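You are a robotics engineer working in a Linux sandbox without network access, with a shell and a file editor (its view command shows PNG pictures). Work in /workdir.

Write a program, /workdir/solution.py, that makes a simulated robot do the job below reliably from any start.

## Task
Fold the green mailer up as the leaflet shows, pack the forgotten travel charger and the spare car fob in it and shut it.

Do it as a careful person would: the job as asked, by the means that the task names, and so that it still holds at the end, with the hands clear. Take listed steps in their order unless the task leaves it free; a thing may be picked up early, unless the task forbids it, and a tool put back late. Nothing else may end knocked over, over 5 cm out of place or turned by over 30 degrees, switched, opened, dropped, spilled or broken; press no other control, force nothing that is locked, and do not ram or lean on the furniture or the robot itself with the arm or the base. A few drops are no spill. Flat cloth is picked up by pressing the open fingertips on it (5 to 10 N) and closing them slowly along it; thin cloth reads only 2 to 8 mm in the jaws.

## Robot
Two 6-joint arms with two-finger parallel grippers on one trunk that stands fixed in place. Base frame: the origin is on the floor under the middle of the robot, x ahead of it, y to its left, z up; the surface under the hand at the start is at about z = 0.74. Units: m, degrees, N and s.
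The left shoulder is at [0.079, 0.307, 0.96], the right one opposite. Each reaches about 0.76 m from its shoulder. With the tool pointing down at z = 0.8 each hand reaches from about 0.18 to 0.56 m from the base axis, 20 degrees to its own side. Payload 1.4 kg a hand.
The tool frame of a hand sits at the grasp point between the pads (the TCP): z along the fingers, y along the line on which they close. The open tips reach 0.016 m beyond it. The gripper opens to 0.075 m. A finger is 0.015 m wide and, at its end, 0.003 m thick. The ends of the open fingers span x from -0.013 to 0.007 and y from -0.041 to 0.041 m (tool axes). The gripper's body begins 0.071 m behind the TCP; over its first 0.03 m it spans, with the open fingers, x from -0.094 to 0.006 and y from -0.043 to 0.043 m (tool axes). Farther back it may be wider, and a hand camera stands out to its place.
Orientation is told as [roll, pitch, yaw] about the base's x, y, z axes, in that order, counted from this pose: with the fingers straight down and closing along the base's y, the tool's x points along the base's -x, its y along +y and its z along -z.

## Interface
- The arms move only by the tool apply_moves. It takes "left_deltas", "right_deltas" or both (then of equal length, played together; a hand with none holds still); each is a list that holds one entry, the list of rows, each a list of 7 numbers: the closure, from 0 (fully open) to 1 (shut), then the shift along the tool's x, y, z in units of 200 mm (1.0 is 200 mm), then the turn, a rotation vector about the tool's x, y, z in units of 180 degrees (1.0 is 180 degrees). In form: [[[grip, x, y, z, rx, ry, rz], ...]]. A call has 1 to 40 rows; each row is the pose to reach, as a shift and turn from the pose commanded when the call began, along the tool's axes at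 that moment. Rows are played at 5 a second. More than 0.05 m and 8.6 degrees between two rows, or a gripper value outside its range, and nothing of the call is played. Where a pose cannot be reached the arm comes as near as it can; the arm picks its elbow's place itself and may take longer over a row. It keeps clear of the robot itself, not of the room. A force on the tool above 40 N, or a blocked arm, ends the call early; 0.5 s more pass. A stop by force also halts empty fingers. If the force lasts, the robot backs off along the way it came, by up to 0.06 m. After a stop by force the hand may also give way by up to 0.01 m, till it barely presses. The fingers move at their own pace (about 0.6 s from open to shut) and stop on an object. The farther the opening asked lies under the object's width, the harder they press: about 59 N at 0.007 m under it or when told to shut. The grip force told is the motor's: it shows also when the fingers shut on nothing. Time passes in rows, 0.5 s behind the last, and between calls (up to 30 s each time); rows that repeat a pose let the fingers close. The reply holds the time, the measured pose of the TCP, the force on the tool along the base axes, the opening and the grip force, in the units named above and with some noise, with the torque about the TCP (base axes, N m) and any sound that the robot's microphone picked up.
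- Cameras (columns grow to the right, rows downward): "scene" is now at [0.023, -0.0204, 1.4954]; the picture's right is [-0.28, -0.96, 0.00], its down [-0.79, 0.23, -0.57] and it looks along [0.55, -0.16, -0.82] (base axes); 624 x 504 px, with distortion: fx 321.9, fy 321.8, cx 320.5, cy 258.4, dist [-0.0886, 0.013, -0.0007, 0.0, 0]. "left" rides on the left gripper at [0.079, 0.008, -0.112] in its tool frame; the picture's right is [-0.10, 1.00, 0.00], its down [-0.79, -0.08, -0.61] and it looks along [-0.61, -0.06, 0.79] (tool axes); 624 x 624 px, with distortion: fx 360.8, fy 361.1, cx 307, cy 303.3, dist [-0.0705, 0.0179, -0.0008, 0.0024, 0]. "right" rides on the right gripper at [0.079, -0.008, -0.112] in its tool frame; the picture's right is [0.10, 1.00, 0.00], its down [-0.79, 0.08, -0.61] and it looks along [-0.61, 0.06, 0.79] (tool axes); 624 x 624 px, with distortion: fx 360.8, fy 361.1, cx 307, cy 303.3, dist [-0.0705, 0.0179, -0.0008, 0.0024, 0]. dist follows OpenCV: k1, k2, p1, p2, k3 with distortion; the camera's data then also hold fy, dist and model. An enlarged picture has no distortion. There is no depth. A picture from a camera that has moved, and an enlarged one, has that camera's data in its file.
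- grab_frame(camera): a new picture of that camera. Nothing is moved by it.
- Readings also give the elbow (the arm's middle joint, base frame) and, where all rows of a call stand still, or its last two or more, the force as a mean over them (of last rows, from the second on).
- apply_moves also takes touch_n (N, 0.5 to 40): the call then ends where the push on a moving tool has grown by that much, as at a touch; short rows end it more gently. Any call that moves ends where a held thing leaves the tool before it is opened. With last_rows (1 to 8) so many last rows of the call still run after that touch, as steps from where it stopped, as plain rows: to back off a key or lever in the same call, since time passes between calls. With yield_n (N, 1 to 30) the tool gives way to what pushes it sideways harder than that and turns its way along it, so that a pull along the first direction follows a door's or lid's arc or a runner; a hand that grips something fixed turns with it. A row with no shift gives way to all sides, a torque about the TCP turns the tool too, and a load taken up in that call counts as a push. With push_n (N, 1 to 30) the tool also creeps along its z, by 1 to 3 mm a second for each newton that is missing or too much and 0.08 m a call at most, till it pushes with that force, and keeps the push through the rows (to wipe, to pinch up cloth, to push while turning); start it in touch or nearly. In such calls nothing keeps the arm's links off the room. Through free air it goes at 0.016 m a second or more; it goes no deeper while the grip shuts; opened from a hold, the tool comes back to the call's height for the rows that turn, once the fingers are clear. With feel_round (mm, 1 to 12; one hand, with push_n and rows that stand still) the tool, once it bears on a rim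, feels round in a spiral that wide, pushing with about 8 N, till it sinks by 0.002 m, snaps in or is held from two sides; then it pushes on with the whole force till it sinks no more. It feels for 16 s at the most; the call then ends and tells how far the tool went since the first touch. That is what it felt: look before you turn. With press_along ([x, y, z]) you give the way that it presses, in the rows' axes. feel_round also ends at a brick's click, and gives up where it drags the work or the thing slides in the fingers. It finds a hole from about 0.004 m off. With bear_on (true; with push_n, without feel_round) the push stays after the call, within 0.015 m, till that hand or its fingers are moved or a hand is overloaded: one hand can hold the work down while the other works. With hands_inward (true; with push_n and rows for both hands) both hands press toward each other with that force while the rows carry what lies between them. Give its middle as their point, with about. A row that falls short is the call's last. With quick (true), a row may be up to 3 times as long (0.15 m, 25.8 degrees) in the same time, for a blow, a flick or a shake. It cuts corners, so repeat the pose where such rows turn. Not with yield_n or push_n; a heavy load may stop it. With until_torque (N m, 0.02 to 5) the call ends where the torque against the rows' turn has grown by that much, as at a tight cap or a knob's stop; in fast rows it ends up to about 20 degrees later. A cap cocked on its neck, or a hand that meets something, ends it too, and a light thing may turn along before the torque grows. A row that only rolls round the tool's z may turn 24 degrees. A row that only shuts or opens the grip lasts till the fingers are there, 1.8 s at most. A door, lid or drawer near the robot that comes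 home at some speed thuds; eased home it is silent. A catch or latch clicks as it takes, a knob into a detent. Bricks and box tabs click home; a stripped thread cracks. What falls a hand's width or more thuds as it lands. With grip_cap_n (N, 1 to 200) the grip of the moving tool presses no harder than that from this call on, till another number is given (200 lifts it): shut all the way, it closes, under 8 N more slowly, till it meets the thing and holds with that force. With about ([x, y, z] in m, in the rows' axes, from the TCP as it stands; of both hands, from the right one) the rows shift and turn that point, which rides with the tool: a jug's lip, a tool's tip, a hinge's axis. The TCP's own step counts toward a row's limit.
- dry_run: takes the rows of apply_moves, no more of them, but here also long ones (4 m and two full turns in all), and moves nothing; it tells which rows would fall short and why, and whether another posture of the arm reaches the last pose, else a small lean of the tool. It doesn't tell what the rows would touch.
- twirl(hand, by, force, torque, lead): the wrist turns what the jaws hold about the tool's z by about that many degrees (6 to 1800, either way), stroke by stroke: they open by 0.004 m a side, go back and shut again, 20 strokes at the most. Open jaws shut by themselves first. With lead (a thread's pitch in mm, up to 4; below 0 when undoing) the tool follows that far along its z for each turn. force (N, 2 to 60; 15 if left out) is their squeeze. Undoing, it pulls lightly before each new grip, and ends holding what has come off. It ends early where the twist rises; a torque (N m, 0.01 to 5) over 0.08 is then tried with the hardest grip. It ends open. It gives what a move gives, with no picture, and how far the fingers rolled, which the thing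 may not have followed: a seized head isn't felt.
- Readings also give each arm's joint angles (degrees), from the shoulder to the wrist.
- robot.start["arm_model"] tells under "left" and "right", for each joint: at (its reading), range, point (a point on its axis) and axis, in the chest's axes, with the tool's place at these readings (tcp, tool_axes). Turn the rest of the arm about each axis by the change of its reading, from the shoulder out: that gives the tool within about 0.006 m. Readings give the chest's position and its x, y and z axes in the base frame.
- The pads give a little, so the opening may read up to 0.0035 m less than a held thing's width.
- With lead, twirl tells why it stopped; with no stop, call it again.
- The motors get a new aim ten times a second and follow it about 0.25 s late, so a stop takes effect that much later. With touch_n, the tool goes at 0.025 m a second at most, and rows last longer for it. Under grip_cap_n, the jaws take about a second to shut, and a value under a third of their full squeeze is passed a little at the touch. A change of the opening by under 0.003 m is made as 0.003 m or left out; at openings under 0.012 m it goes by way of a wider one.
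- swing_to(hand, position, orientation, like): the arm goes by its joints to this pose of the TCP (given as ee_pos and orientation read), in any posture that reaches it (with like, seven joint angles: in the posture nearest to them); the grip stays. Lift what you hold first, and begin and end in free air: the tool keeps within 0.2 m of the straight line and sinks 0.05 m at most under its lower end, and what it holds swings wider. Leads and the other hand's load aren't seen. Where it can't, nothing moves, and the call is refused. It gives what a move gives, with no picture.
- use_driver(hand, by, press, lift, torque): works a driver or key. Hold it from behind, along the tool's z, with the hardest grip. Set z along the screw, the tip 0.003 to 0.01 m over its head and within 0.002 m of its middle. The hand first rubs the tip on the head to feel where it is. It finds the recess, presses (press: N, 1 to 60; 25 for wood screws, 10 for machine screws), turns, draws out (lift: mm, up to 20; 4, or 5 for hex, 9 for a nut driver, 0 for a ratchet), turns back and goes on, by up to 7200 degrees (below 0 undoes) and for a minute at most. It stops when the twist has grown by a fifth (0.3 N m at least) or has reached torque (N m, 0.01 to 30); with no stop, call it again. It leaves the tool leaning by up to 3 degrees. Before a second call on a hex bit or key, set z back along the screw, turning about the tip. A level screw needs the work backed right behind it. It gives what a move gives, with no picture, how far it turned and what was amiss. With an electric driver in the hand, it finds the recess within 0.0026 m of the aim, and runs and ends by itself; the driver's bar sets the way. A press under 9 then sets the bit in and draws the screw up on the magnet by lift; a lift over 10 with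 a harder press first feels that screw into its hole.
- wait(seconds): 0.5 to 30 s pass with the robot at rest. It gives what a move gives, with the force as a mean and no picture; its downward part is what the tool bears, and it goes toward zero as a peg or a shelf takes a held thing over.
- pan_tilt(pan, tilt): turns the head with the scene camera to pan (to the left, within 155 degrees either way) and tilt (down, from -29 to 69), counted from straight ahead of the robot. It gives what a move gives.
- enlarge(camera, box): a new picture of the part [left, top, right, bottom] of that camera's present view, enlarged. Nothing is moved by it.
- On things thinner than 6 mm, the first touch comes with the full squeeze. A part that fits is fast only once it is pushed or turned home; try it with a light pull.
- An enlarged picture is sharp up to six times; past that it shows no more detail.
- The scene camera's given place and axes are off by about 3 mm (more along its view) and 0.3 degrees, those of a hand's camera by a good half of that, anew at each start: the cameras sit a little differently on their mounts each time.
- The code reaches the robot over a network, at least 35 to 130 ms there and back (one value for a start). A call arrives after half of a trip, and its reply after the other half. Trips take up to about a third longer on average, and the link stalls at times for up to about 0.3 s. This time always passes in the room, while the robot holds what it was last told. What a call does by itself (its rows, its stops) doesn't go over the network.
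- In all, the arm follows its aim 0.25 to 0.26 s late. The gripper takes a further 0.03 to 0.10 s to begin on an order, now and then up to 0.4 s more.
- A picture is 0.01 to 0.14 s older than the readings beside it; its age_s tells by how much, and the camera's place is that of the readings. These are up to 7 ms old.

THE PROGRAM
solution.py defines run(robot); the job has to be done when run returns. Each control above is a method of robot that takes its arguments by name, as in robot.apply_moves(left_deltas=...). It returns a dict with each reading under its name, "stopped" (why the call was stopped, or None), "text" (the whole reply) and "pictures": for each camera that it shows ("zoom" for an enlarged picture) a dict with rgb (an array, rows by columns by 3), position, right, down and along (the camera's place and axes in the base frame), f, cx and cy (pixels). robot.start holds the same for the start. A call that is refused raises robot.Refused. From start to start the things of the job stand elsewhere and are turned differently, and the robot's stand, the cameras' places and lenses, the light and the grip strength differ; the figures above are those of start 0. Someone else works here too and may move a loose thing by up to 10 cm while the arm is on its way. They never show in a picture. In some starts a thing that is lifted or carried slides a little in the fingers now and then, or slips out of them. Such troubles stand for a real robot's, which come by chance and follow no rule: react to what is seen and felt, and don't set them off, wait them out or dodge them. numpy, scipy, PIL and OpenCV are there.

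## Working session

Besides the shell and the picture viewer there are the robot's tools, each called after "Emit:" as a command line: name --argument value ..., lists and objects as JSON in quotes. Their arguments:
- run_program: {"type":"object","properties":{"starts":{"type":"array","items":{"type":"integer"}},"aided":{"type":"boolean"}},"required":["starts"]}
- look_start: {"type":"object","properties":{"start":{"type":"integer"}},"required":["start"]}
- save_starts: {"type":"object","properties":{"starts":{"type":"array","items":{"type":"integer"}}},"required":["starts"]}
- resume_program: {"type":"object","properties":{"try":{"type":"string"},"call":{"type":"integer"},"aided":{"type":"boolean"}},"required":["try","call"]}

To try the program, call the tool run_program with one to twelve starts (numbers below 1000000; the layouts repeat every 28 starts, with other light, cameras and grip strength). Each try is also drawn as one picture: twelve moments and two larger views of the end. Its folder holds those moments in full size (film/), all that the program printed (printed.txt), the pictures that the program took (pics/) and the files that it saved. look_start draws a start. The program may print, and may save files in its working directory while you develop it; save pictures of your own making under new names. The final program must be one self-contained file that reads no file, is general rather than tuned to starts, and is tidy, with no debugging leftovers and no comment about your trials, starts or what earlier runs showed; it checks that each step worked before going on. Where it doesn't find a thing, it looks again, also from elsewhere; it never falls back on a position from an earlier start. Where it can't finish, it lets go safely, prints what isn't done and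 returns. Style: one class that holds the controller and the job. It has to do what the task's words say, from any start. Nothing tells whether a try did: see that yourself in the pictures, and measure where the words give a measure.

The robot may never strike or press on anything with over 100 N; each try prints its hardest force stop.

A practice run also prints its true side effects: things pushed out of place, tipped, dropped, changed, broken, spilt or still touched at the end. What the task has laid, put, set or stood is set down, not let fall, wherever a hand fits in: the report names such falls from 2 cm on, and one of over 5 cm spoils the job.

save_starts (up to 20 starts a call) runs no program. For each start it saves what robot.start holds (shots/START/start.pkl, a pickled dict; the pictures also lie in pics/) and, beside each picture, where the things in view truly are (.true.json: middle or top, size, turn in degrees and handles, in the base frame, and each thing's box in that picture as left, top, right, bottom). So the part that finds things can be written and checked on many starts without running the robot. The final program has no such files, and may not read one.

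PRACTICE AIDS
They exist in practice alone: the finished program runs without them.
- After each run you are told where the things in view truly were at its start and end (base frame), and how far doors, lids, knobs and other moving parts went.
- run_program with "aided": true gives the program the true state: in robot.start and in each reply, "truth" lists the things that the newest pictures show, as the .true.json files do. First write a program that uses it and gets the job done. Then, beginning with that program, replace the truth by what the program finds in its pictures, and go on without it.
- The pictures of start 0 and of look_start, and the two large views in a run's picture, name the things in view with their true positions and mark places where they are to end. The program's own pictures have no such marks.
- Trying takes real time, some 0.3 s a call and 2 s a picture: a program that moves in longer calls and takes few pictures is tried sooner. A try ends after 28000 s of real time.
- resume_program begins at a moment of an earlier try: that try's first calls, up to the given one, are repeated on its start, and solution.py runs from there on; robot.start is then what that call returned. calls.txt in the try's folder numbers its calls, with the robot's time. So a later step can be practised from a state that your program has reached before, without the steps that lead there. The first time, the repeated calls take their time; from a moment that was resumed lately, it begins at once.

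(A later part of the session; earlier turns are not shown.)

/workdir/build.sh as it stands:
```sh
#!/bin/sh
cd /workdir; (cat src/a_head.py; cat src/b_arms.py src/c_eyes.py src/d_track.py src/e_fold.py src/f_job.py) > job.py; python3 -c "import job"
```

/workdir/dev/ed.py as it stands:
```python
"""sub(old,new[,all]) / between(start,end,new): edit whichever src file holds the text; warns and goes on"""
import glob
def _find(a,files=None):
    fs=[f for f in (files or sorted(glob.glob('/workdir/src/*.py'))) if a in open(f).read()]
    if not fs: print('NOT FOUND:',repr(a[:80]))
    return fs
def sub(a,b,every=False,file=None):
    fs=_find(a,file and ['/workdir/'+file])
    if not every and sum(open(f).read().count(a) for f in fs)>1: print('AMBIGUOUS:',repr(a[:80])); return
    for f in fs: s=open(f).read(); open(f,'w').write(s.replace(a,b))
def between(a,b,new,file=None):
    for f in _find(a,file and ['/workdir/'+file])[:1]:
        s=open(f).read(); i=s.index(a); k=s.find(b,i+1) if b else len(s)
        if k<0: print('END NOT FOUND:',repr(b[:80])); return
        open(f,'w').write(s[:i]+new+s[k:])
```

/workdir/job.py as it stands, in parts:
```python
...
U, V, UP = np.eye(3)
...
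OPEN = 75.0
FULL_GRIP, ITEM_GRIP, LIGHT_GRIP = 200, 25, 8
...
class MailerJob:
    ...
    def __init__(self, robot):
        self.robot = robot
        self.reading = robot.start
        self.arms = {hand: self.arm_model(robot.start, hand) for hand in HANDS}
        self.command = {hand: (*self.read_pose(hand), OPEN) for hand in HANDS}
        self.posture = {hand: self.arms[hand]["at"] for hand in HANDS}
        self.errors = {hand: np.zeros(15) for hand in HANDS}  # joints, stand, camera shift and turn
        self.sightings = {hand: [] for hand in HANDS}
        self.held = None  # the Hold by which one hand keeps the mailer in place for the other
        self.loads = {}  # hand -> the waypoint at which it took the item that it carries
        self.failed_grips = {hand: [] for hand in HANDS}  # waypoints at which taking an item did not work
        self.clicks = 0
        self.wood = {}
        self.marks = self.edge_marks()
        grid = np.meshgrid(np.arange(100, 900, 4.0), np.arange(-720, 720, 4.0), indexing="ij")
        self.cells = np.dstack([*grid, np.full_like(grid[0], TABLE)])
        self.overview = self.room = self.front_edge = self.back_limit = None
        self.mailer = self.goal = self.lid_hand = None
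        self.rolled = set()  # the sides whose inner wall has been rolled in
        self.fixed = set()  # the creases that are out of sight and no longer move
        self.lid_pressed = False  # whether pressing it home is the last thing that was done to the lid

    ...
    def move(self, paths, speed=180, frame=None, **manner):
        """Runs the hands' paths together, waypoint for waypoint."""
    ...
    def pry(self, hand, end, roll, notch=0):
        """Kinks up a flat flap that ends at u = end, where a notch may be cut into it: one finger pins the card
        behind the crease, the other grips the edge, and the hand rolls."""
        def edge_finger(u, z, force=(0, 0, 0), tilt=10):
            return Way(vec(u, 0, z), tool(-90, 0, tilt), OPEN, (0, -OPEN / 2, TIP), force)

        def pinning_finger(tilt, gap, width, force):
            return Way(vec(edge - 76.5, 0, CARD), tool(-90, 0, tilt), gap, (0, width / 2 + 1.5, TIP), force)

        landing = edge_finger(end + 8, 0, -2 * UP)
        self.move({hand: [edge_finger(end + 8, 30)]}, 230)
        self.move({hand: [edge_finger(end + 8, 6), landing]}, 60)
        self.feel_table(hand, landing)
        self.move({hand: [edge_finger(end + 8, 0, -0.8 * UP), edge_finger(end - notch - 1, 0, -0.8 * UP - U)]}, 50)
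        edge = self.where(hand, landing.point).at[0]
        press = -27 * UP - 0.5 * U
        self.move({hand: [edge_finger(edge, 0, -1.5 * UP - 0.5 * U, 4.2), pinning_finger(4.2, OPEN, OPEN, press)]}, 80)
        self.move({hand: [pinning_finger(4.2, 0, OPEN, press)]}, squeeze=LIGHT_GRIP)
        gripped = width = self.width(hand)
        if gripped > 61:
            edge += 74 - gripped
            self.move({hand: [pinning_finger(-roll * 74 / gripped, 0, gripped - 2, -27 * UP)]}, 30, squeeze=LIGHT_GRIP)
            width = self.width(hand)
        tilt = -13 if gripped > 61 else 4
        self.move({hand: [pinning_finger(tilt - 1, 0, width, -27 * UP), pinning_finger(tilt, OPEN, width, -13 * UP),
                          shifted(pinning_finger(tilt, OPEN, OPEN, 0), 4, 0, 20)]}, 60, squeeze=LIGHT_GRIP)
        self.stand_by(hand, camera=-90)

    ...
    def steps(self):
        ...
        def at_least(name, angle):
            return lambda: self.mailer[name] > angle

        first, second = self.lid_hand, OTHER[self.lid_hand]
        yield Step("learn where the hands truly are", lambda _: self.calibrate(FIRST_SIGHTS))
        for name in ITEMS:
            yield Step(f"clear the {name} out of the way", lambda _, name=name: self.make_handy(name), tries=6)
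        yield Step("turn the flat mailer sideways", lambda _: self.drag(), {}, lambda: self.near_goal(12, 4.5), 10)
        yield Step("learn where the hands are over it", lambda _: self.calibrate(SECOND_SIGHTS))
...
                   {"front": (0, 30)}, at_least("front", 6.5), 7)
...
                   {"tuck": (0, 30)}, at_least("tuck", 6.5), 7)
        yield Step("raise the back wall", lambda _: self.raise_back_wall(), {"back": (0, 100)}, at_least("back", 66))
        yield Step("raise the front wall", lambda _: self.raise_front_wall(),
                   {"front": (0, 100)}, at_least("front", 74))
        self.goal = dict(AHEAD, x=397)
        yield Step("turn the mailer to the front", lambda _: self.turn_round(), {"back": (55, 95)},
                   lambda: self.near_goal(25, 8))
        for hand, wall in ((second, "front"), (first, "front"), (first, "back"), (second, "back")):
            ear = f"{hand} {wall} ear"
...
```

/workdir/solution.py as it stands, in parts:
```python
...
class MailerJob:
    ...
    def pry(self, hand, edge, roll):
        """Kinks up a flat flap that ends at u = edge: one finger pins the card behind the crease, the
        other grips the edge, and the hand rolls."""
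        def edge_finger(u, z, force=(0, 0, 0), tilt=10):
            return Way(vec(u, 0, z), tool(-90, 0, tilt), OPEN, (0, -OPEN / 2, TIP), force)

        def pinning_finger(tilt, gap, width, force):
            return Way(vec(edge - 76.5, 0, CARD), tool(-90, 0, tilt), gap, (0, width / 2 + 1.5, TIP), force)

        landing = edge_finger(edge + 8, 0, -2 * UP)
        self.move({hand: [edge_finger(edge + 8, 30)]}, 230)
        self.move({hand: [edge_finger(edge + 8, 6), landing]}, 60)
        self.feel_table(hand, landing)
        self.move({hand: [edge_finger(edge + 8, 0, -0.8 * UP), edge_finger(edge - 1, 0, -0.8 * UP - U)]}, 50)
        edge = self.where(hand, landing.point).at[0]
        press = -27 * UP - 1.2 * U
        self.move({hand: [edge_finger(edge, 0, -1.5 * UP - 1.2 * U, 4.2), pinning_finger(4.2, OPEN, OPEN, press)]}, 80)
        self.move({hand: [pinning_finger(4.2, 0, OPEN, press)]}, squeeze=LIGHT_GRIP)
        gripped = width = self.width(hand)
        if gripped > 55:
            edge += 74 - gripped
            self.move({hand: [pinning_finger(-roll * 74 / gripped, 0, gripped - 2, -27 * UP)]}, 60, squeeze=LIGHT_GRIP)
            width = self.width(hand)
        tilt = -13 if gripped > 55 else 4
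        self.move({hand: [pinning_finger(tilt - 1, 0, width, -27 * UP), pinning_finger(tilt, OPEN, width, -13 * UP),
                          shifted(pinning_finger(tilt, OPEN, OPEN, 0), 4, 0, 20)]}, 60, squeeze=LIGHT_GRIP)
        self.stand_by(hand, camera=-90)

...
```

```bash
cd /workdir; PYTHONPATH=dev python3 - <<'X'
from ed import *
sub('''        press = -27 * UP - 0.5 * U
        self.move({hand: [edge_finger(edge, 0, -1.5 * UP - 0.5 * U, 4.2), pinning_finger(4.2, OPEN, OPEN, press)]}, 80)
''','''        press = -27 * UP - 1.2 * U
        self.move({hand: [edge_finger(edge, 0, -1.5 * UP - 1.2 * U, 4.2), pinning_finger(4.2, OPEN, OPEN, press)]}, 80)
''')
sub('''-27 * UP)]}, 30, squeeze=LIGHT_GRIP)
            width = self.width(hand)
''','''-27 * UP)]}, 60, squeeze=LIGHT_GRIP)
            width = self.width(hand)
            self.edge_held = gripped - width < 8
''')
sub('''        landing = edge_finger(end + 8, 0, -2 * UP)
''','''        self.edge_held = False
        landing = edge_finger(end + 8, 0, -2 * UP)
''')
sub('''        self.lid_pressed = False  # whether''','''        self.edge_held = False  # whether the jaws kept their grip on the edge all through the last pry
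        self.lid_pressed = False  # whether''')
sub('''            return lambda: self.mailer[name] > angle

''','''            return lambda: self.mailer[name] > angle

        def kinked(name):
            """A slight kink is hard to see from above, so it must show more plainly if the grip has slipped."""
            return lambda: self.mailer[name] > (2 if self.edge_held else 8)

''')
sub('''at_least("front", 6.5), 7)''','''kinked("front"), 7)''')
sub('''at_least("tuck", 6.5), 7)''','''kinked("tuck"), 7)''')
X
./build.sh; awk 'length>120' job.py; python3 dev/fake.py 1,13 | grep -v "arms "; diff tmp/fallback_083.py job.py; rm -rf tmp/src_093; cp -r src tmp/src_093; cp job.py solution.py
```

```text
The mailer is folded, packed and shut.
1 t509 edge 332.0 802.0 (8, 'raise the back wall', 6) ['take cl cam90 lean30 at(629,214,74)', 'take fr cam180 lean30 at(567,-364,-41)']
The mailer is folded, packed and shut.
13 t513 edge 196.0 666.0 (8, 'raise the back wall', 6) ['take fr cam180 lean30 at(528,-344,-66)', 'parked [ 568. -336.]', 'take cl cam-90 lean30 at(268,414,-12)', 'take fr cam0 lean30 at(568,-336,-183)']
210a211
>         self.edge_held = False  # whether the jaws kept their grip on the edge all through the last pry
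392a394,402
>     def go_aside(self, hands, way):
>         """Brings hands through free air to a waypoint. If one ends far from it, its commanded pose is not the
>         one on record, and is set anew."""
>         self.move(dict.fromkeys(hands, [way]), 230, AHEAD)
>         for hand in hands:
>             if np.linalg.norm(self.read_pose(hand)[0] - self.command[hand][0]) > 14:
>                 self.settle(hand)
>                 self.move({hand: [way]}, 230, AHEAD)
> 
394,396c404,405
<         """Brings hands that are in free air beside the mailer, out of the camera's way."""
<         way = Way(vec(270, 375, 175), tool(camera, 30 + camera / 4.5))
<         self.move({hand: [way] for hand in hands or HANDS}, 230, AHEAD)
---
>         """Brings hands beside the mailer, out of the camera's way."""
>         self.go_aside(hands or HANDS, Way(vec(270, 375, 175), tool(camera, 30 + camera / 4.5)))
399,400c408,409
<         """Brings both hands from free air to the sides, so that the whole table is in view."""
<         self.move(dict.fromkeys(HANDS, [REST]), 230, AHEAD)
---
>         """Brings both hands to the sides, so that the whole table is in view."""
>         self.go_aside(HANDS, REST)
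1147,1149c1156,1158
<     def pry(self, hand, edge, roll):
<         """Kinks up a flat flap that ends at u = edge: one finger pins the card behind the crease, the
<         other grips the edge, and the hand rolls."""
---
>     def pry(self, hand, end, roll, notch=0):
>         """Kinks up a flat flap that ends at u = end, where a notch may be cut into it: one finger pins the card
>         behind the crease, the other grips the edge, and the hand rolls."""
1156,1158c1165,1168
<         landing = edge_finger(edge + 8, 0, -2 * UP)
<         self.move({hand: [edge_finger(edge + 8, 30)]}, 230)
<         self.move({hand: [edge_finger(edge + 8, 6), landing]}, 60)
---
>         self.edge_held = False
>         landing = edge_finger(end + 8, 0, -2 * UP)
>         self.move({hand: [edge_finger(end + 8, 30)]}, 230)
>         self.move({hand: [edge_finger(end + 8, 6), landing]}, 60)
1160c1170
<         self.move({hand: [edge_finger(edge + 8, 0, -0.8 * UP), edge_finger(edge - 1, 0, -0.8 * UP - U)]}, 50)
---
>         self.move({hand: [edge_finger(end + 8, 0, -0.8 * UP), edge_finger(end - notch - 1, 0, -0.8 * UP - U)]}, 50)
1166c1176
<         if gripped > 55:
---
>         if gripped > 61:
1170c1180,1181
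<         tilt = -13 if gripped > 55 else 4
---
>             self.edge_held = gripped - width < 8
>         tilt = -13 if gripped > 61 else 4
1597a1609,1612
>         def kinked(name):
>             """A slight kink is hard to see from above, so it must show more plainly if the grip has slipped."""
>             return lambda: self.mailer[name] > (2 if self.edge_held else 8)
> 
1604,1607c1619,1622
<         yield Step("kink the front wall", lambda tries: self.pry(second, 116, 23 + 2 * tries),
<                    {"front": (0, 30)}, at_least("front", 6.5), 5)
<         yield Step("kink the tuck flap", lambda tries: self.pry(first, 296, 25 + 2 * tries),
<                    {"tuck": (0, 30)}, at_least("tuck", 6.5), 5)
---
>         yield Step("kink the front wall", lambda tries: self.pry(second, 123, 23 + 2 * min(tries, 2), 7),
>                    {"front": (0, 30)}, kinked("front"), 7)
>         yield Step("kink the tuck flap", lambda tries: self.pry(first, 296, 25 + 2 * min(tries, 2)),
>                    {"tuck": (0, 30)}, kinked("tuck"), 7)
```

Emit:
run_program --starts '[7056,7057,7059,7060,7065,7067,7069,7079,7080,7081,7082,7083]'

```text
start 7056: the program ran to its end; ended at 623 s after 559 calls; force stops 0; side effects: none; picture: runs/093_start7056/film.png
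truly, at the start (base frame, m): green mailer middle [0.416, -0.114, 0.741], turned -106.0 degrees; forgotten travel charger middle [0.556, 0.12, 0.75], turned 128.0 degrees; green mailer inside top [0.419, -0.115, 0.743], turned -106.0 degrees; green mailer right front ear middle [0.297, -0.203, 0.741], turned to -0.0 degrees (shut 90.0, open 0.0); green mailer right wall top middle [0.37, -0.274, 0.741], turned to 0.0 degrees (shut 90.0, open 0.0); green mailer right outer wall middle [0.38, -0.239, 0.741], turned to -0.0 degrees (shut 90.0, open 0.0); green mailer right inner wall middle [0.36, -0.309, 0.741], turned to 0.0 degrees (shut 90.0, open 0.0); green mailer front wall middle [0.328, -0.089, 0.741], turned to 0.0 degrees (shut 90.0, open 0.0); green mailer right back ear middle [0.469, -0.253, 0.741], turned to 0.0 degrees (shut 90.0, open 0.0); green mailer back wall middle [0.503, -0.139, 0.741], turned to -0.0 degrees (shut 90.0, open 0.0); green mailer right lid wing middle [0.559, -0.269, 0.741], turned to 0.0 degrees (shut 90.0, open 0.0); green mailer left front ear middle [0.362, 0.025, 0.741], turned to -0.0 degrees (shut 90.0, open 0.0); green mailer lid middle [0.589, -0.164, 0.741], turned to -0.0 degrees (shut 90.0, open 0.0); green mailer left outer wall middle [0.451, 0.011, 0.741], turned to -0.0 degrees (shut 90.0, open 0.0); green mailer left back ear middle [0.534, -0.025, 0.741], turned to 0.0 degrees (shut 90.0, open 0.0); green mailer left wall top middle [0.461, 0.047, 0.741], turned to 0.0 degrees (shut 90.0, open 0.0)
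truly, at the end (base frame, m): green mailer middle [0.403, 0.0, 0.741], turned -94.0 degrees; forgotten travel charger middle [0.405, 0.03, 0.753], turned 176.0 degrees; green mailer right wall top middle [0.397, -0.093, 0.809], turned to 89.9 degrees (shut 90.0, open 0.0); green mailer right front ear middle [0.365, -0.091, 0.774], turned to 89.5 degrees (shut 90.0, open 0.0); green mailer left wall top middle [0.409, 0.093, 0.809], turned to 89.8 degrees (shut 90.0, open 0.0); green mailer right outer wall middle [0.397, -0.096, 0.775], turned to 89.6 degrees (shut 90.0, open 0.0); green mailer left front ear middle [0.377, 0.095, 0.774], turned to 89.5 degrees (shut 90.0, open 0.0); green mailer right inner wall middle [0.397, -0.089, 0.776], turned to 89.5 degrees (shut 90.0, open 0.0)
truly, parts that move: green mailer right front ear turns from 90 (shut) to 0 (open) degrees: -0 at the start, -10.2 to 149.7 on the way, 89.5 at the end; green mailer right wall top turns from 90 (shut) to 0 (open) degrees: 0 at the start, -0.1 to 98.9 on the way, 89.9 at the end; green mailer right outer wall turns from 90 (shut) to 0 (open) degrees: -0 at the start, -0.1 to 90.4 on the way, 89.6 at the end; green mailer right inner wall turns from 90 (shut) to 0 (open) degrees: 0 at the start, 0 to 110.4 on the way, 89.5 at the end; green mailer front wall turns from 90 (shut) to 0 (open) degrees: 0 at the start, 0 to 139.9 on the way, 89.3 at the end; green mailer right back ear turns from 90 (shut) to 0 (open) degrees: 0 at the start, -6.8 to 158.6 on the way, 89.5 at the end; green mailer back wall turns from 90 (shut) to 0 (open) degrees: -0 at the start, -0 to 138.3 on the way, 91.1 at the end; green mailer right lid wing turns from 90 (shut) to 0 (open) degrees: 0 at the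 start, 0 to 161 on the way, 93.4 at the end
The mailer is folded, packed and shut.

start 7057: the program ran to its end; ended at 673 s after 579 calls; force stops 0; side effects: none; picture: runs/093_start7057/film.png
truly, at the start (base frame, m): green mailer middle [0.464, -0.056, 0.741], turned -115.0 degrees; forgotten travel charger middle [0.629, 0.214, 0.75], turned 74.0 degrees; green mailer inside top [0.468, -0.058, 0.743], turned -115.0 degrees; spare car fob middle [0.567, -0.364, 0.748], turned -41.0 degrees; green mailer right inner wall middle [0.377, -0.24, 0.741], turned to 0.0 degrees (shut 90.0, open 0.0); green mailer right wall top middle [0.393, -0.207, 0.741], turned to 0.0 degrees (shut 90.0, open 0.0); green mailer left front ear middle [0.434, 0.089, 0.741], turned to -0.0 degrees (shut 90.0, open 0.0)
truly, at the end (base frame, m): green mailer middle [0.401, -0.002, 0.741], turned -93.0 degrees; forgotten travel charger middle [0.406, 0.029, 0.753], turned 86.0 degrees; green mailer right wall top middle [0.396, -0.095, 0.809], turned to 90.1 degrees (shut 90.0, open 0.0); green mailer left wall top middle [0.407, 0.091, 0.809], turned to 90.0 degrees (shut 90.0, open 0.0); green mailer right front ear middle [0.364, -0.093, 0.774], turned to 89.5 degrees (shut 90.0, open 0.0); green mailer left front ear middle [0.375, 0.093, 0.774], turned to 89.5 degrees (shut 90.0, open 0.0); green mailer right outer wall middle [0.396, -0.099, 0.775], turned to 89.6 degrees (shut 90.0, open 0.0); green mailer left outer wall middle [0.407, 0.094, 0.775], turned to 89.6 degrees (shut 90.0, open 0.0); green mailer right inner wall middle [0.396, -0.091, 0.776], turned to 89.3 degrees (shut 90.0, open 0.0)
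truly, parts that move: green mailer right inner wall turns from 90 (shut) to 0 (open) degrees: 0 at the start, 0 to 108.3 on the way, 89.3 at the end; green mailer right wall top turns from 90 (shut) to 0 (open) degrees: 0 at the start, -0.1 to 98.2 on the way, 90.1 at the end; green mailer left front ear turns from 90 (shut) to 0 (open) degrees: -0 at the start, -8.1 to 147.8 on the way, 89.5 at the end; green mailer right outer wall turns from 90 (shut) to 0 (open) degrees: -0 at the start, -0.7 to 90.4 on the way, 89.6 at the end; green mailer right back ear turns from 90 (shut) to 0 (open) degrees: 0 at the start, -8.6 to 160.3 on the way, 89.5 at the end; green mailer right front ear turns from 90 (shut) to 0 (open) degrees: -0 at the start, -8.1 to 150.3 on the way, 89.5 at the end; green mailer right lid wing turns from 90 (shut) to 0 (open) degrees: 0 at the start, 0 to 163.5 on the way, 94.8 at the end; green mailer front wall turns from 90 (shut) to 0 (open) degrees: 0 at the start, 0 to 138.9 on the way, 89.3 at the end
The mailer is folded, packed and shut.

start 7059: the program ran to its end; ended at 643 s after 576 calls; force stops 0; side effects: none; picture: runs/093_start7059/film.png
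truly, at the start (base frame, m): green mailer middle [0.445, -0.028, 0.741], turned -143.0 degrees; forgotten travel charger middle [0.351, 0.211, 0.75], turned -21.0 degrees; green mailer inside top [0.447, -0.031, 0.743], turned -143.0 degrees; spare car fob middle [0.343, -0.315, 0.748], turned -114.0 degrees; green mailer front wall middle [0.39, 0.045, 0.741], turned to 0.0 degrees (shut 90.0, open 0.0); green mailer right front ear middle [0.296, -0.027, 0.741], turned to -0.0 degrees (shut 90.0, open 0.0); green mailer left front ear middle [0.486, 0.115, 0.741], turned to -0.0 degrees (shut 90.0, open 0.0); green mailer right outer wall middle [0.341, -0.106, 0.741], turned to -0.0 degrees (shut 90.0, open 0.0); green mailer right inner wall middle [0.283, -0.15, 0.741], turned to 0.0 degrees (shut 90.0, open 0.0); green mailer right wall top middle [0.312, -0.128, 0.741], turned to 0.0 degrees (shut 90.0, open 0.0); green mailer right back ear middle [0.404, -0.171, 0.741], turned to 0.0 degrees (shut 90.0, open 0.0); green mailer left outer wall middle [0.549, 0.05, 0.741], turned to -0.0 degrees (shut 90.0, open 0.0); green mailer back wall middle [0.5, -0.101, 0.741], turned to -0.0 degrees (shut 90.0, open 0.0); green mailer left wall top middle [0.578, 0.072, 0.741], turned to 0.0 degrees (shut 90.0, open 0.0); green mailer right lid wing middle [0.466, -0.238, 0.741], turned to 0.0 degrees (shut 90.0, open 0.0); green mailer left inner wall middle [0.607, 0.094, 0.741], turned to 0.0 degrees (shut 90.0, open 0.0)
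truly, at the end (base frame, m): green mailer middle [0.389, 0.005, 0.741], turned -94.0 degrees; forgotten travel charger middle [0.393, 0.038, 0.753], turned -5.0 degrees; green mailer left wall top middle [0.396, 0.098, 0.809], turned to 90.0 degrees (shut 90.0, open 0.0); green mailer right wall top middle [0.382, -0.088, 0.809], turned to 90.0 degrees (shut 90.0, open 0.0); green mailer left front ear middle [0.364, 0.1, 0.774], turned to 89.5 degrees (shut 90.0, open 0.0); green mailer left outer wall middle [0.396, 0.101, 0.775], turned to 89.6 degrees (shut 90.0, open 0.0); green mailer right outer wall middle [0.382, -0.092, 0.775], turned to 89.6 degrees (shut 90.0, open 0.0); green mailer right front ear middle [0.35, -0.086, 0.774], turned to 89.5 degrees (shut 90.0, open 0.0); green mailer left inner wall middle [0.396, 0.094, 0.776], turned to 89.4 degrees (shut 90.0, open 0.0)
truly, parts that move: green mailer front wall turns from 90 (shut) to 0 (open) degrees: 0 at the start, 0 to 139.1 on the way, 89.3 at the end; green mailer right front ear turns from 90 (shut) to 0 (open) degrees: -0 at the start, -8.4 to 149.9 on the way, 89.5 at the end; green mailer left front ear turns from 90 (shut) to 0 (open) degrees: -0 at the start, -8.4 to 146.5 on the way, 89.5 at the end; green mailer right outer wall turns from 90 (shut) to 0 (open) degrees: -0 at the start, -0 to 90.4 on the way, 89.6 at the end; green mailer right inner wall turns from 90 (shut) to 0 (open) degrees: 0 at the start, 0 to 107.5 on the way, 89.4 at the end; green mailer right wall top turns from 90 (shut) to 0 (open) degrees: 0 at the start, 0 to 98 on the way, 90 at the end; green mailer right back ear turns from 90 (shut) to 0 (open) degrees: 0 at the start, -7.5 to 159.8 on the way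, 89.5 at the end; green mailer left outer wall turns from 90 (shut) to 0 (open) degrees: -0 at the start, -0 to 91.1 on the way, 89.6 at the end
The mailer is folded, packed and shut.

start 7060: the program ran to its end; ended at 676 s after 630 calls; force stops 0; side effects: none; picture: runs/093_start7060/film.png
truly, at the start (base frame, m): green mailer middle [0.38, -0.023, 0.741], turned -94.0 degrees; forgotten travel charger middle [0.517, 0.191, 0.75], turned -83.0 degrees; green mailer inside top [0.384, -0.023, 0.743], turned -94.0 degrees; spare car fob middle [0.415, -0.405, 0.748], turned -149.0 degrees; green mailer right wall top middle [0.37, -0.19, 0.741], turned to 0.0 degrees (shut 90.0, open 0.0); green mailer right inner wall middle [0.367, -0.226, 0.741], turned to 0.0 degrees (shut 90.0, open 0.0); green mailer right outer wall middle [0.372, -0.153, 0.741], turned to -0.0 degrees (shut 90.0, open 0.0); green mailer right front ear middle [0.283, -0.136, 0.741], turned to -0.0 degrees (shut 90.0, open 0.0); green mailer right back ear middle [0.462, -0.147, 0.741], turned to 0.0 degrees (shut 90.0, open 0.0); green mailer front wall middle [0.29, -0.017, 0.741], turned to 0.0 degrees (shut 90.0, open 0.0); green mailer back wall middle [0.471, -0.029, 0.741], turned to -0.0 degrees (shut 90.0, open 0.0); green mailer right lid wing middle [0.553, -0.144, 0.741], turned to 0.0 degrees (shut 90.0, open 0.0); green mailer lid middle [0.56, -0.035, 0.741], turned to -0.0 degrees (shut 90.0, open 0.0); green mailer left inner wall middle [0.393, 0.18, 0.741], turned to 0.0 degrees (shut 90.0, open 0.0); green mailer left front ear middle [0.298, 0.101, 0.741], turned to -0.0 degrees (shut 90.0, open 0.0); green mailer left outer wall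 middle [0.388, 0.107, 0.741], turned to -0.0 degrees (shut 90.0, open 0.0)
truly, at the end (base frame, m): green mailer middle [0.394, 0.001, 0.741], turned -94.0 degrees; forgotten travel charger middle [0.398, 0.031, 0.753], turned -4.0 degrees; green mailer right wall top middle [0.387, -0.092, 0.809], turned to 89.2 degrees (shut 90.0, open 0.0); green mailer left wall top middle [0.401, 0.094, 0.809], turned to 89.2 degrees (shut 90.0, open 0.0); green mailer left front ear middle [0.369, 0.097, 0.774], turned to 89.5 degrees (shut 90.0, open 0.0); green mailer right outer wall middle [0.387, -0.095, 0.775], turned to 89.6 degrees (shut 90.0, open 0.0); green mailer right front ear middle [0.355, -0.089, 0.774], turned to 89.5 degrees (shut 90.0, open 0.0); green mailer left outer wall middle [0.401, 0.098, 0.775], turned to 89.6 degrees (shut 90.0, open 0.0); green mailer right inner wall middle [0.387, -0.088, 0.776], turned to 90.2 degrees (shut 90.0, open 0.0)
truly, parts that move: green mailer right wall top turns from 90 (shut) to 0 (open) degrees: 0 at the start, -0.1 to 98.5 on the way, 89.2 at the end; green mailer right inner wall turns from 90 (shut) to 0 (open) degrees: 0 at the start, -0.1 to 108.5 on the way, 90.2 at the end; green mailer right outer wall turns from 90 (shut) to 0 (open) degrees: -0 at the start, -0 to 90.4 on the way, 89.6 at the end; green mailer right front ear turns from 90 (shut) to 0 (open) degrees: -0 at the start, -11.5 to 148.7 on the way, 89.5 at the end; green mailer right back ear turns from 90 (shut) to 0 (open) degrees: 0 at the start, -10.3 to 161.7 on the way, 89.5 at the end; green mailer front wall turns from 90 (shut) to 0 (open) degrees: 0 at the start, 0 to 140.6 on the way, 89.3 at the end; green mailer back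 wall turns from 90 (shut) to 0 (open) degrees: -0 at the start, -0 to 140 on the way, 91.1 at the end; green mailer right lid wing turns from 90 (shut) to 0 (open) degrees: 0 at the start, 0 to 164.8 on the way, 96 at the end
clear the charger out of the way: the charger is no longer where it was seen
The mailer is folded, packed and shut.

start 7065: the program ran to its end; ended at 648 s after 594 calls; force stops 0; side effects: none; picture: runs/093_start7065/film.png
truly, at the start (base frame, m): green mailer middle [0.447, 0.078, 0.741], turned -161.0 degrees; forgotten travel charger middle [0.361, 0.289, 0.75], turned -93.0 degrees; green mailer inside top [0.448, 0.074, 0.743], turned -161.0 degrees; spare car fob middle [0.422, -0.286, 0.748], turned -141.0 degrees; green mailer right front ear middle [0.306, 0.124, 0.741], turned to -0.0 degrees (shut 90.0, open 0.0); green mailer right back ear middle [0.364, -0.045, 0.741], turned to 0.0 degrees (shut 90.0, open 0.0); green mailer right lid wing middle [0.402, -0.129, 0.741], turned to 0.0 degrees (shut 90.0, open 0.0); green mailer front wall middle [0.418, 0.164, 0.741], turned to 0.0 degrees (shut 90.0, open 0.0); green mailer right wall top middle [0.289, 0.024, 0.741], turned to -0.0 degrees (shut 90.0, open 0.0); green mailer right inner wall middle [0.255, 0.012, 0.741], turned to -0.0 degrees (shut 90.0, open 0.0); green mailer right outer wall middle [0.324, 0.036, 0.741], turned to -0.0 degrees (shut 90.0, open 0.0); green mailer lid middle [0.506, -0.093, 0.741], turned to -0.0 degrees (shut 90.0, open 0.0); green mailer back wall middle [0.477, -0.008, 0.741], turned to -0.0 degrees (shut 90.0, open 0.0); green mailer tuck flap middle [0.534, -0.174, 0.741], turned to -0.0 degrees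 (shut 90.0, open 0.0); green mailer left front ear middle [0.53, 0.201, 0.741], turned to -0.0 degrees (shut 90.0, open 0.0); green mailer left outer wall middle [0.57, 0.12, 0.741], turned to -0.0 degrees (shut 90.0, open 0.0)
truly, at the end (base frame, m): green mailer middle [0.392, 0.0, 0.741], turned -94.0 degrees; forgotten travel charger middle [0.404, 0.031, 0.753], turned -7.0 degrees; green mailer right wall top middle [0.386, -0.093, 0.809], turned to 89.8 degrees (shut 90.0, open 0.0); green mailer left wall top middle [0.398, 0.093, 0.809], turned to 89.6 degrees (shut 90.0, open 0.0); green mailer right front ear middle [0.353, -0.091, 0.774], turned to 89.5 degrees (shut 90.0, open 0.0); green mailer right outer wall middle [0.385, -0.096, 0.775], turned to 89.6 degrees (shut 90.0, open 0.0); green mailer left front ear middle [0.366, 0.095, 0.774], turned to 89.5 degrees (shut 90.0, open 0.0); green mailer right inner wall middle [0.386, -0.089, 0.776], turned to 89.6 degrees (shut 90.0, open 0.0); green mailer left outer wall middle [0.398, 0.096, 0.775], turned to 89.6 degrees (shut 90.0, open 0.0); green mailer right lid wing middle [0.387, -0.083, 0.781], turned to 94.9 degrees (shut 90.0, open 0.0)
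truly, parts that move: green mailer right front ear turns from 90 (shut) to 0 (open) degrees: -0 at the start, -8.5 to 146.9 on the way, 89.5 at the end; green mailer right back ear turns from 90 (shut) to 0 (open) degrees: 0 at the start, -7.7 to 164.4 on the way, 89.5 at the end; green mailer right lid wing turns from 90 (shut) to 0 (open) degrees: 0 at the start, 0 to 166.5 on the way, 94.9 at the end; green mailer front wall turns from 90 (shut) to 0 (open) degrees: 0 at the start, 0 to 139.1 on the way, 89.2 at the end; green mailer right wall top turns from 90 (shut) to 0 (open) degrees: -0 at the start, -0 to 98.2 on the way, 89.8 at the end; green mailer right inner wall turns from 90 (shut) to 0 (open) degrees: -0 at the start, -0 to 108.9 on the way, 89.6 at the end; green mailer right outer wall turns from 90 (shut) to 0 (open) degrees: -0 at the start, -0 to 90.4 on the way, 89.6 at the end; green mailer lid turns from 90 (shut) to 0 (open) degrees: -0 at the start, -2 to 91.3 on the way, 91.2 at the end
The mailer is folded, packed and shut.

start 7067: the program ran to its end; ended at 652 s after 571 calls; force stops 0; side effects: none; picture: runs/093_start7067/film.png
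truly, at the start (base frame, m): green mailer middle [0.439, -0.16, 0.741], turned -8.0 degrees; forgotten travel charger middle [0.406, 0.252, 0.75], turned 158.0 degrees; green mailer inside top [0.439, -0.156, 0.743], turned -8.0 degrees; spare car fob middle [0.465, -0.537, 0.748], turned -128.0 degrees; green mailer left front ear middle [0.309, -0.233, 0.741], turned to -0.0 degrees (shut 90.0, open 0.0); green mailer left outer wall middle [0.31, -0.142, 0.741], turned to -0.0 degrees (shut 90.0, open 0.0); green mailer front wall middle [0.426, -0.25, 0.741], turned to 0.0 degrees (shut 90.0, open 0.0); green mailer left wall top middle [0.274, -0.137, 0.741], turned to -0.0 degrees (shut 90.0, open 0.0); green mailer left lid wing middle [0.355, 0.034, 0.741], turned to 0.0 degrees (shut 90.0, open 0.0); green mailer left back ear middle [0.334, -0.055, 0.741], turned to 0.0 degrees (shut 90.0, open 0.0); green mailer left inner wall middle [0.238, -0.132, 0.741], turned to -0.0 degrees (shut 90.0, open 0.0); green mailer lid middle [0.464, 0.018, 0.741], turned to -0.0 degrees (shut 90.0, open 0.0); green mailer back wall middle [0.452, -0.07, 0.741], turned to -0.0 degrees (shut 90.0, open 0.0); green mailer tuck flap middle [0.476, 0.103, 0.741], turned to -0.0 degrees (shut 90.0, open 0.0); green mailer right front ear middle [0.544, -0.266, 0.741], turned to -0.0 degrees (shut 90.0, open 0.0); green mailer right outer wall middle [0.568, -0.179, 0.741], turned to -0.0 degrees (shut 90.0, open 0.0)
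truly, at the end (base frame, m): green mailer middle [0.403, 0.004, 0.741], turned -91.0 degrees; forgotten travel charger middle [0.406, 0.035, 0.753], turned 179.0 degrees; green mailer left wall top middle [0.405, 0.097, 0.809], turned to 90.3 degrees (shut 90.0, open 0.0); green mailer left front ear middle [0.373, 0.098, 0.774], turned to 89.5 degrees (shut 90.0, open 0.0); green mailer right wall top middle [0.401, -0.09, 0.809], turned to 89.7 degrees (shut 90.0, open 0.0); green mailer left outer wall middle [0.405, 0.1, 0.775], turned to 89.6 degrees (shut 90.0, open 0.0); green mailer right front ear middle [0.368, -0.089, 0.774], turned to 89.5 degrees (shut 90.0, open 0.0); green mailer right outer wall middle [0.401, -0.093, 0.775], turned to 89.6 degrees (shut 90.0, open 0.0); green mailer left inner wall middle [0.405, 0.093, 0.776], turned to 89.1 degrees (shut 90.0, open 0.0)
truly, parts that move: green mailer left front ear turns from 90 (shut) to 0 (open) degrees: -0 at the start, -7.4 to 147.7 on the way, 89.5 at the end; green mailer left outer wall turns from 90 (shut) to 0 (open) degrees: -0 at the start, -0 to 90.4 on the way, 89.6 at the end; green mailer front wall turns from 90 (shut) to 0 (open) degrees: 0 at the start, 0 to 138.6 on the way, 89.3 at the end; green mailer left wall top turns from 90 (shut) to 0 (open) degrees: -0 at the start, -0 to 98.4 on the way, 90.3 at the end; green mailer left lid wing turns from 90 (shut) to 0 (open) degrees: 0 at the start, 0 to 163.8 on the way, 95 at the end; green mailer left back ear turns from 90 (shut) to 0 (open) degrees: 0 at the start, -10.2 to 163.4 on the way, 89.5 at the end; green mailer left inner wall turns from 90 (shut) to 0 (open) degrees: -0 at the start, -0 to 108.8 on the way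, 89.1 at the end; green mailer lid turns from 90 (shut) to 0 (open) degrees: -0 at the start, -2.3 to 91.3 on the way, 91.3 at the end
The mailer is folded, packed and shut.

start 7069: the program ran to its end; ended at 640 s after 549 calls; force stops 0; side effects: none; picture: runs/093_start7069/film.png
truly, at the start (base frame, m): green mailer middle [0.448, 0.016, 0.741], turned -12.0 degrees; forgotten travel charger middle [0.268, 0.414, 0.75], turned -12.0 degrees; green mailer inside top [0.449, 0.02, 0.743], turned -12.0 degrees; spare car fob middle [0.528, -0.344, 0.748], turned -66.0 degrees; green mailer left lid wing middle [0.377, 0.215, 0.741], turned to 0.0 degrees (shut 90.0, open 0.0); green mailer left back ear middle [0.35, 0.128, 0.741], turned to 0.0 degrees (shut 90.0, open 0.0); green mailer lid middle [0.484, 0.193, 0.741], turned to -0.0 degrees (shut 90.0, open 0.0); green mailer back wall middle [0.466, 0.106, 0.741], turned to -0.0 degrees (shut 90.0, open 0.0); green mailer left outer wall middle [0.321, 0.043, 0.741], turned to -0.0 degrees (shut 90.0, open 0.0); green mailer left wall top middle [0.284, 0.05, 0.741], turned to 0.0 degrees (shut 90.0, open 0.0); green mailer left inner wall middle [0.249, 0.057, 0.741], turned to 0.0 degrees (shut 90.0, open 0.0); green mailer tuck flap middle [0.502, 0.277, 0.741], turned to -0.0 degrees (shut 90.0, open 0.0); green mailer left front ear middle [0.314, -0.048, 0.741], turned to -0.0 degrees (shut 90.0, open 0.0); green mailer front wall middle [0.43, -0.073, 0.741], turned to 0.0 degrees (shut 90.0, open 0.0); green mailer right lid wing middle [0.592, 0.171, 0.741], turned to 0.0 degrees (shut 90.0, open 0.0); green mailer right back ear middle [0.582, 0.08, 0.741],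 turned to 0.0 degrees (shut 90.0, open 0.0)
truly, at the end (base frame, m): green mailer middle [0.396, 0.006, 0.741], turned -93.0 degrees; forgotten travel charger middle [0.396, 0.041, 0.753], turned -93.0 degrees; green mailer left wall top middle [0.401, 0.099, 0.809], turned to 90.2 degrees (shut 90.0, open 0.0); green mailer left front ear middle [0.369, 0.101, 0.774], turned to 89.5 degrees (shut 90.0, open 0.0); green mailer right wall top middle [0.392, -0.087, 0.809], turned to 89.9 degrees (shut 90.0, open 0.0); green mailer left outer wall middle [0.401, 0.103, 0.775], turned to 89.6 degrees (shut 90.0, open 0.0); green mailer left inner wall middle [0.401, 0.095, 0.776], turned to 89.2 degrees (shut 90.0, open 0.0); green mailer right front ear middle [0.359, -0.085, 0.774], turned to 89.5 degrees (shut 90.0, open 0.0); green mailer right outer wall middle [0.391, -0.09, 0.775], turned to 89.6 degrees (shut 90.0, open 0.0); green mailer left lid wing middle [0.402, 0.089, 0.781], turned to 94.5 degrees (shut 90.0, open 0.0)
truly, parts that move: green mailer left lid wing turns from 90 (shut) to 0 (open) degrees: 0 at the start, 0 to 162.5 on the way, 94.5 at the end; green mailer left back ear turns from 90 (shut) to 0 (open) degrees: 0 at the start, -7.2 to 159.9 on the way, 89.5 at the end; green mailer lid turns from 90 (shut) to 0 (open) degrees: -0 at the start, -2.4 to 91.3 on the way, 91.3 at the end; green mailer back wall turns from 90 (shut) to 0 (open) degrees: -0 at the start, -0 to 138.5 on the way, 91.1 at the end; green mailer left outer wall turns from 90 (shut) to 0 (open) degrees: -0 at the start, -0 to 90.4 on the way, 89.6 at the end; green mailer left wall top turns from 90 (shut) to 0 (open) degrees: 0 at the start, -0.1 to 98.4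 on the way, 90.2 at the end; green mailer left inner wall turns from 90 (shut) to 0 (open) degrees: 0 at the start, 0 to 111.2 on the way, 89.2 at the end; green mailer tuck flap turns from 90 (shut) to 0 (open) degrees: -0 at the start, -0 to 125 on the way, 88.4 at the end
The mailer is folded, packed and shut.

start 7079: the program ran to its end; ended at 663 s after 592 calls; force stops 0; side effects: none; picture: runs/093_start7079/film.png
truly, at the start (base frame, m): green mailer middle [0.44, -0.071, 0.741], turned -104.0 degrees; forgotten travel charger middle [0.546, 0.236, 0.75], turned -45.0 degrees; green mailer inside top [0.444, -0.072, 0.743], turned -104.0 degrees; spare car fob middle [0.506, -0.339, 0.748], turned -145.0 degrees; green mailer left front ear middle [0.383, 0.066, 0.741], turned to -0.0 degrees (shut 90.0, open 0.0); green mailer front wall middle [0.352, -0.048, 0.741], turned to 0.0 degrees (shut 90.0, open 0.0); green mailer right front ear middle [0.324, -0.163, 0.741], turned to -0.0 degrees (shut 90.0, open 0.0); green mailer left outer wall middle [0.473, 0.055, 0.741], turned to -0.0 degrees (shut 90.0, open 0.0); green mailer right wall top middle [0.399, -0.233, 0.741], turned to 0.0 degrees (shut 90.0, open 0.0); green mailer left wall top middle [0.482, 0.091, 0.741], turned to 0.0 degrees (shut 90.0, open 0.0); green mailer right inner wall middle [0.39, -0.268, 0.741], turned to 0.0 degrees (shut 90.0, open 0.0); green mailer right outer wall middle [0.408, -0.197, 0.741], turned to -0.0 degrees (shut 90.0, open 0.0); green mailer left inner wall middle [0.491, 0.126, 0.741], turned to 0.0 degrees (shut 90.0, open 0.0); green mailer right back ear middle [0.497, -0.208, 0.741], turned to 0.0 degrees (shut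 90.0, open 0.0); green mailer left back ear middle [0.557, 0.022, 0.741], turned to 0.0 degrees (shut 90.0, open 0.0); green mailer back wall middle [0.528, -0.094, 0.741], turned to -0.0 degrees (shut 90.0, open 0.0)
truly, at the end (base frame, m): green mailer middle [0.405, -0.015, 0.741], turned -94.0 degrees; forgotten travel charger middle [0.406, 0.019, 0.753], turned -3.0 degrees; green mailer right wall top middle [0.399, -0.108, 0.809], turned to 89.9 degrees (shut 90.0, open 0.0); green mailer right front ear middle [0.367, -0.106, 0.774], turned to 89.5 degrees (shut 90.0, open 0.0); green mailer right outer wall middle [0.399, -0.111, 0.775], turned to 89.6 degrees (shut 90.0, open 0.0); green mailer right inner wall middle [0.399, -0.104, 0.776], turned to 89.5 degrees (shut 90.0, open 0.0); green mailer right lid wing middle [0.401, -0.098, 0.781], turned to 93.6 degrees (shut 90.0, open 0.0); green mailer left wall top middle [0.411, 0.078, 0.809], turned to 89.5 degrees (shut 90.0, open 0.0)
truly, parts that move: green mailer left front ear turns from 90 (shut) to 0 (open) degrees: -0 at the start, -10.7 to 146.6 on the way, 89.5 at the end; green mailer front wall turns from 90 (shut) to 0 (open) degrees: 0 at the start, 0 to 140.2 on the way, 89.3 at the end; green mailer right front ear turns from 90 (shut) to 0 (open) degrees: -0 at the start, -10.7 to 146.3 on the way, 89.5 at the end; green mailer left outer wall turns from 90 (shut) to 0 (open) degrees: -0 at the start, -0 to 90.8 on the way, 89.6 at the end; green mailer right wall top turns from 90 (shut) to 0 (open) degrees: 0 at the start, 0 to 98.1 on the way, 89.9 at the end; green mailer left wall top turns from 90 (shut) to 0 (open) degrees: 0 at the start, 0 to 90.9 on the way, 89.5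 at the end; green mailer right inner wall turns from 90 (shut) to 0 (open) degrees: 0 at the start, 0 to 108.1 on the way, 89.5 at the end; green mailer right outer wall turns from 90 (shut) to 0 (open) degrees: -0 at the start, -0 to 90.4 on the way, 89.6 at the end
The mailer is folded, packed and shut.

start 7080: the program ran to its end; ended at 687 s after 610 calls; force stops 0; side effects: none; picture: runs/093_start7080/film.png
truly, at the start (base frame, m): green mailer middle [0.463, -0.147, 0.741], turned -64.0 degrees; forgotten travel charger middle [0.503, 0.228, 0.75], turned 48.0 degrees; green mailer inside top [0.467, -0.146, 0.743], turned -64.0 degrees; spare car fob middle [0.68, -0.393, 0.748], turned -72.0 degrees; green mailer right front ear middle [0.436, -0.293, 0.741], turned to -0.0 degrees (shut 90.0, open 0.0); green mailer front wall middle [0.382, -0.188, 0.741], turned to 0.0 degrees (shut 90.0, open 0.0); green mailer right outer wall middle [0.521, -0.264, 0.741], turned to -0.0 degrees (shut 90.0, open 0.0); green mailer right wall top middle [0.537, -0.297, 0.741], turned to 0.0 degrees (shut 90.0, open 0.0); green mailer left front ear middle [0.331, -0.081, 0.741], turned to -0.0 degrees (shut 90.0, open 0.0); green mailer right inner wall middle [0.554, -0.329, 0.741], turned to 0.0 degrees (shut 90.0, open 0.0); green mailer left outer wall middle [0.406, -0.031, 0.741], turned to -0.0 degrees (shut 90.0, open 0.0); green mailer right back ear middle [0.596, -0.214, 0.741], turned to 0.0 degrees (shut 90.0, open 0.0); green mailer back wall middle [0.545, -0.107, 0.741], turned to -0.0 degrees (shut 90.0, open 0.0); green mailer left wall top middle [0.39, 0.002, 0.741], turned to 0.0 degrees (shut 90.0, open 0.0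); green mailer left inner wall middle [0.373, 0.035, 0.741], turned to 0.0 degrees (shut 90.0, open 0.0); green mailer left back ear middle [0.491, -0.001, 0.741], turned to 0.0 degrees (shut 90.0, open 0.0)
truly, at the end (base frame, m): green mailer middle [0.382, 0.002, 0.741], turned -95.0 degrees; forgotten travel charger middle [0.384, 0.035, 0.753], turned -6.0 degrees; green mailer right wall top middle [0.374, -0.091, 0.809], turned to 89.5 degrees (shut 90.0, open 0.0); green mailer left wall top middle [0.39, 0.095, 0.809], turned to 89.6 degrees (shut 90.0, open 0.0); green mailer left front ear middle [0.358, 0.097, 0.774], turned to 89.5 degrees (shut 90.0, open 0.0); green mailer right outer wall middle [0.374, -0.094, 0.775], turned to 89.6 degrees (shut 90.0, open 0.0); green mailer right front ear middle [0.342, -0.088, 0.774], turned to 89.5 degrees (shut 90.0, open 0.0); green mailer left outer wall middle [0.39, 0.098, 0.775], turned to 89.6 degrees (shut 90.0, open 0.0); green mailer right inner wall middle [0.374, -0.087, 0.776], turned to 89.8 degrees (shut 90.0, open 0.0); green mailer right lid wing middle [0.376, -0.082, 0.781], turned to 91.6 degrees (shut 90.0, open 0.0); green mailer left inner wall middle [0.39, 0.091, 0.776], turned to 89.7 degrees (shut 90.0, open 0.0)
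truly, parts that move: green mailer right front ear turns from 90 (shut) to 0 (open) degrees: -0 at the start, -8.3 to 149 on the way, 89.5 at the end; green mailer front wall turns from 90 (shut) to 0 (open) degrees: 0 at the start, 0 to 139 on the way, 89.3 at the end; green mailer right outer wall turns from 90 (shut) to 0 (open) degrees: -0 at the start, -0 to 90.7 on the way, 89.6 at the end; green mailer right wall top turns from 90 (shut) to 0 (open) degrees: 0 at the start, 0 to 90.7 on the way, 89.5 at the end; green mailer left front ear turns from 90 (shut) to 0 (open) degrees: -0 at the start, -8.3 to 146.3 on the way, 89.5 at the end; green mailer right inner wall turns from 90 (shut) to 0 (open) degrees: 0 at the start, 0 to 111.2 on the way, 89.8 at the end; green mailer left outer wall turns from 90 (shut) to 0 (open) degrees: -0 at the start, -0.6 to 90.4 on the way, 89.6 at the end; green mailer right back ear turns from 90 (shut) to 0 (open) degrees: 0 at the start, -6.2 to 158.5 on the way, 89.5 at the end
pack the charger: the charger is no longer where it was seen
The mailer is folded, packed and shut.

start 7081: the program ran to its end; ended at 657 s after 559 calls; force stops 0; side effects: none; picture: runs/093_start7081/film.png
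truly, at the start (base frame, m): green mailer middle [0.382, -0.028, 0.741], turned -100.0 degrees; forgotten travel charger middle [0.438, 0.339, 0.75], turned -173.0 degrees; green mailer inside top [0.386, -0.029, 0.743], turned -100.0 degrees; spare car fob middle [0.584, -0.323, 0.748], turned -15.0 degrees; green mailer left front ear middle [0.315, 0.105, 0.741], turned to -0.0 degrees (shut 90.0, open 0.0); green mailer front wall middle [0.293, -0.012, 0.741], turned to 0.0 degrees (shut 90.0, open 0.0); green mailer left outer wall middle [0.405, 0.1, 0.741], turned to -0.0 degrees (shut 90.0, open 0.0); green mailer left wall top middle [0.412, 0.136, 0.741], turned to 0.0 degrees (shut 90.0, open 0.0); green mailer left inner wall middle [0.418, 0.172, 0.741], turned to 0.0 degrees (shut 90.0, open 0.0); green mailer right front ear middle [0.273, -0.128, 0.741], turned to -0.0 degrees (shut 90.0, open 0.0); green mailer left back ear middle [0.491, 0.073, 0.741], turned to 0.0 degrees (shut 90.0, open 0.0); green mailer right inner wall middle [0.346, -0.228, 0.741], turned to 0.0 degrees (shut 90.0, open 0.0); green mailer back wall middle [0.472, -0.044, 0.741], turned to -0.0 degrees (shut 90.0, open 0.0); green mailer right outer wall middle [0.359, -0.156, 0.741], turned to -0.0 degrees (shut 90.0, open 0.0); green mailer right wall top middle [0.352, -0.192, 0.741], turned to 0.0 degrees (shut 90.0, open 0.0); green mailer right back ear middle [0.449, -0.16, 0.741], turned to 0.0 degrees (shut 90.0, open 0.0)
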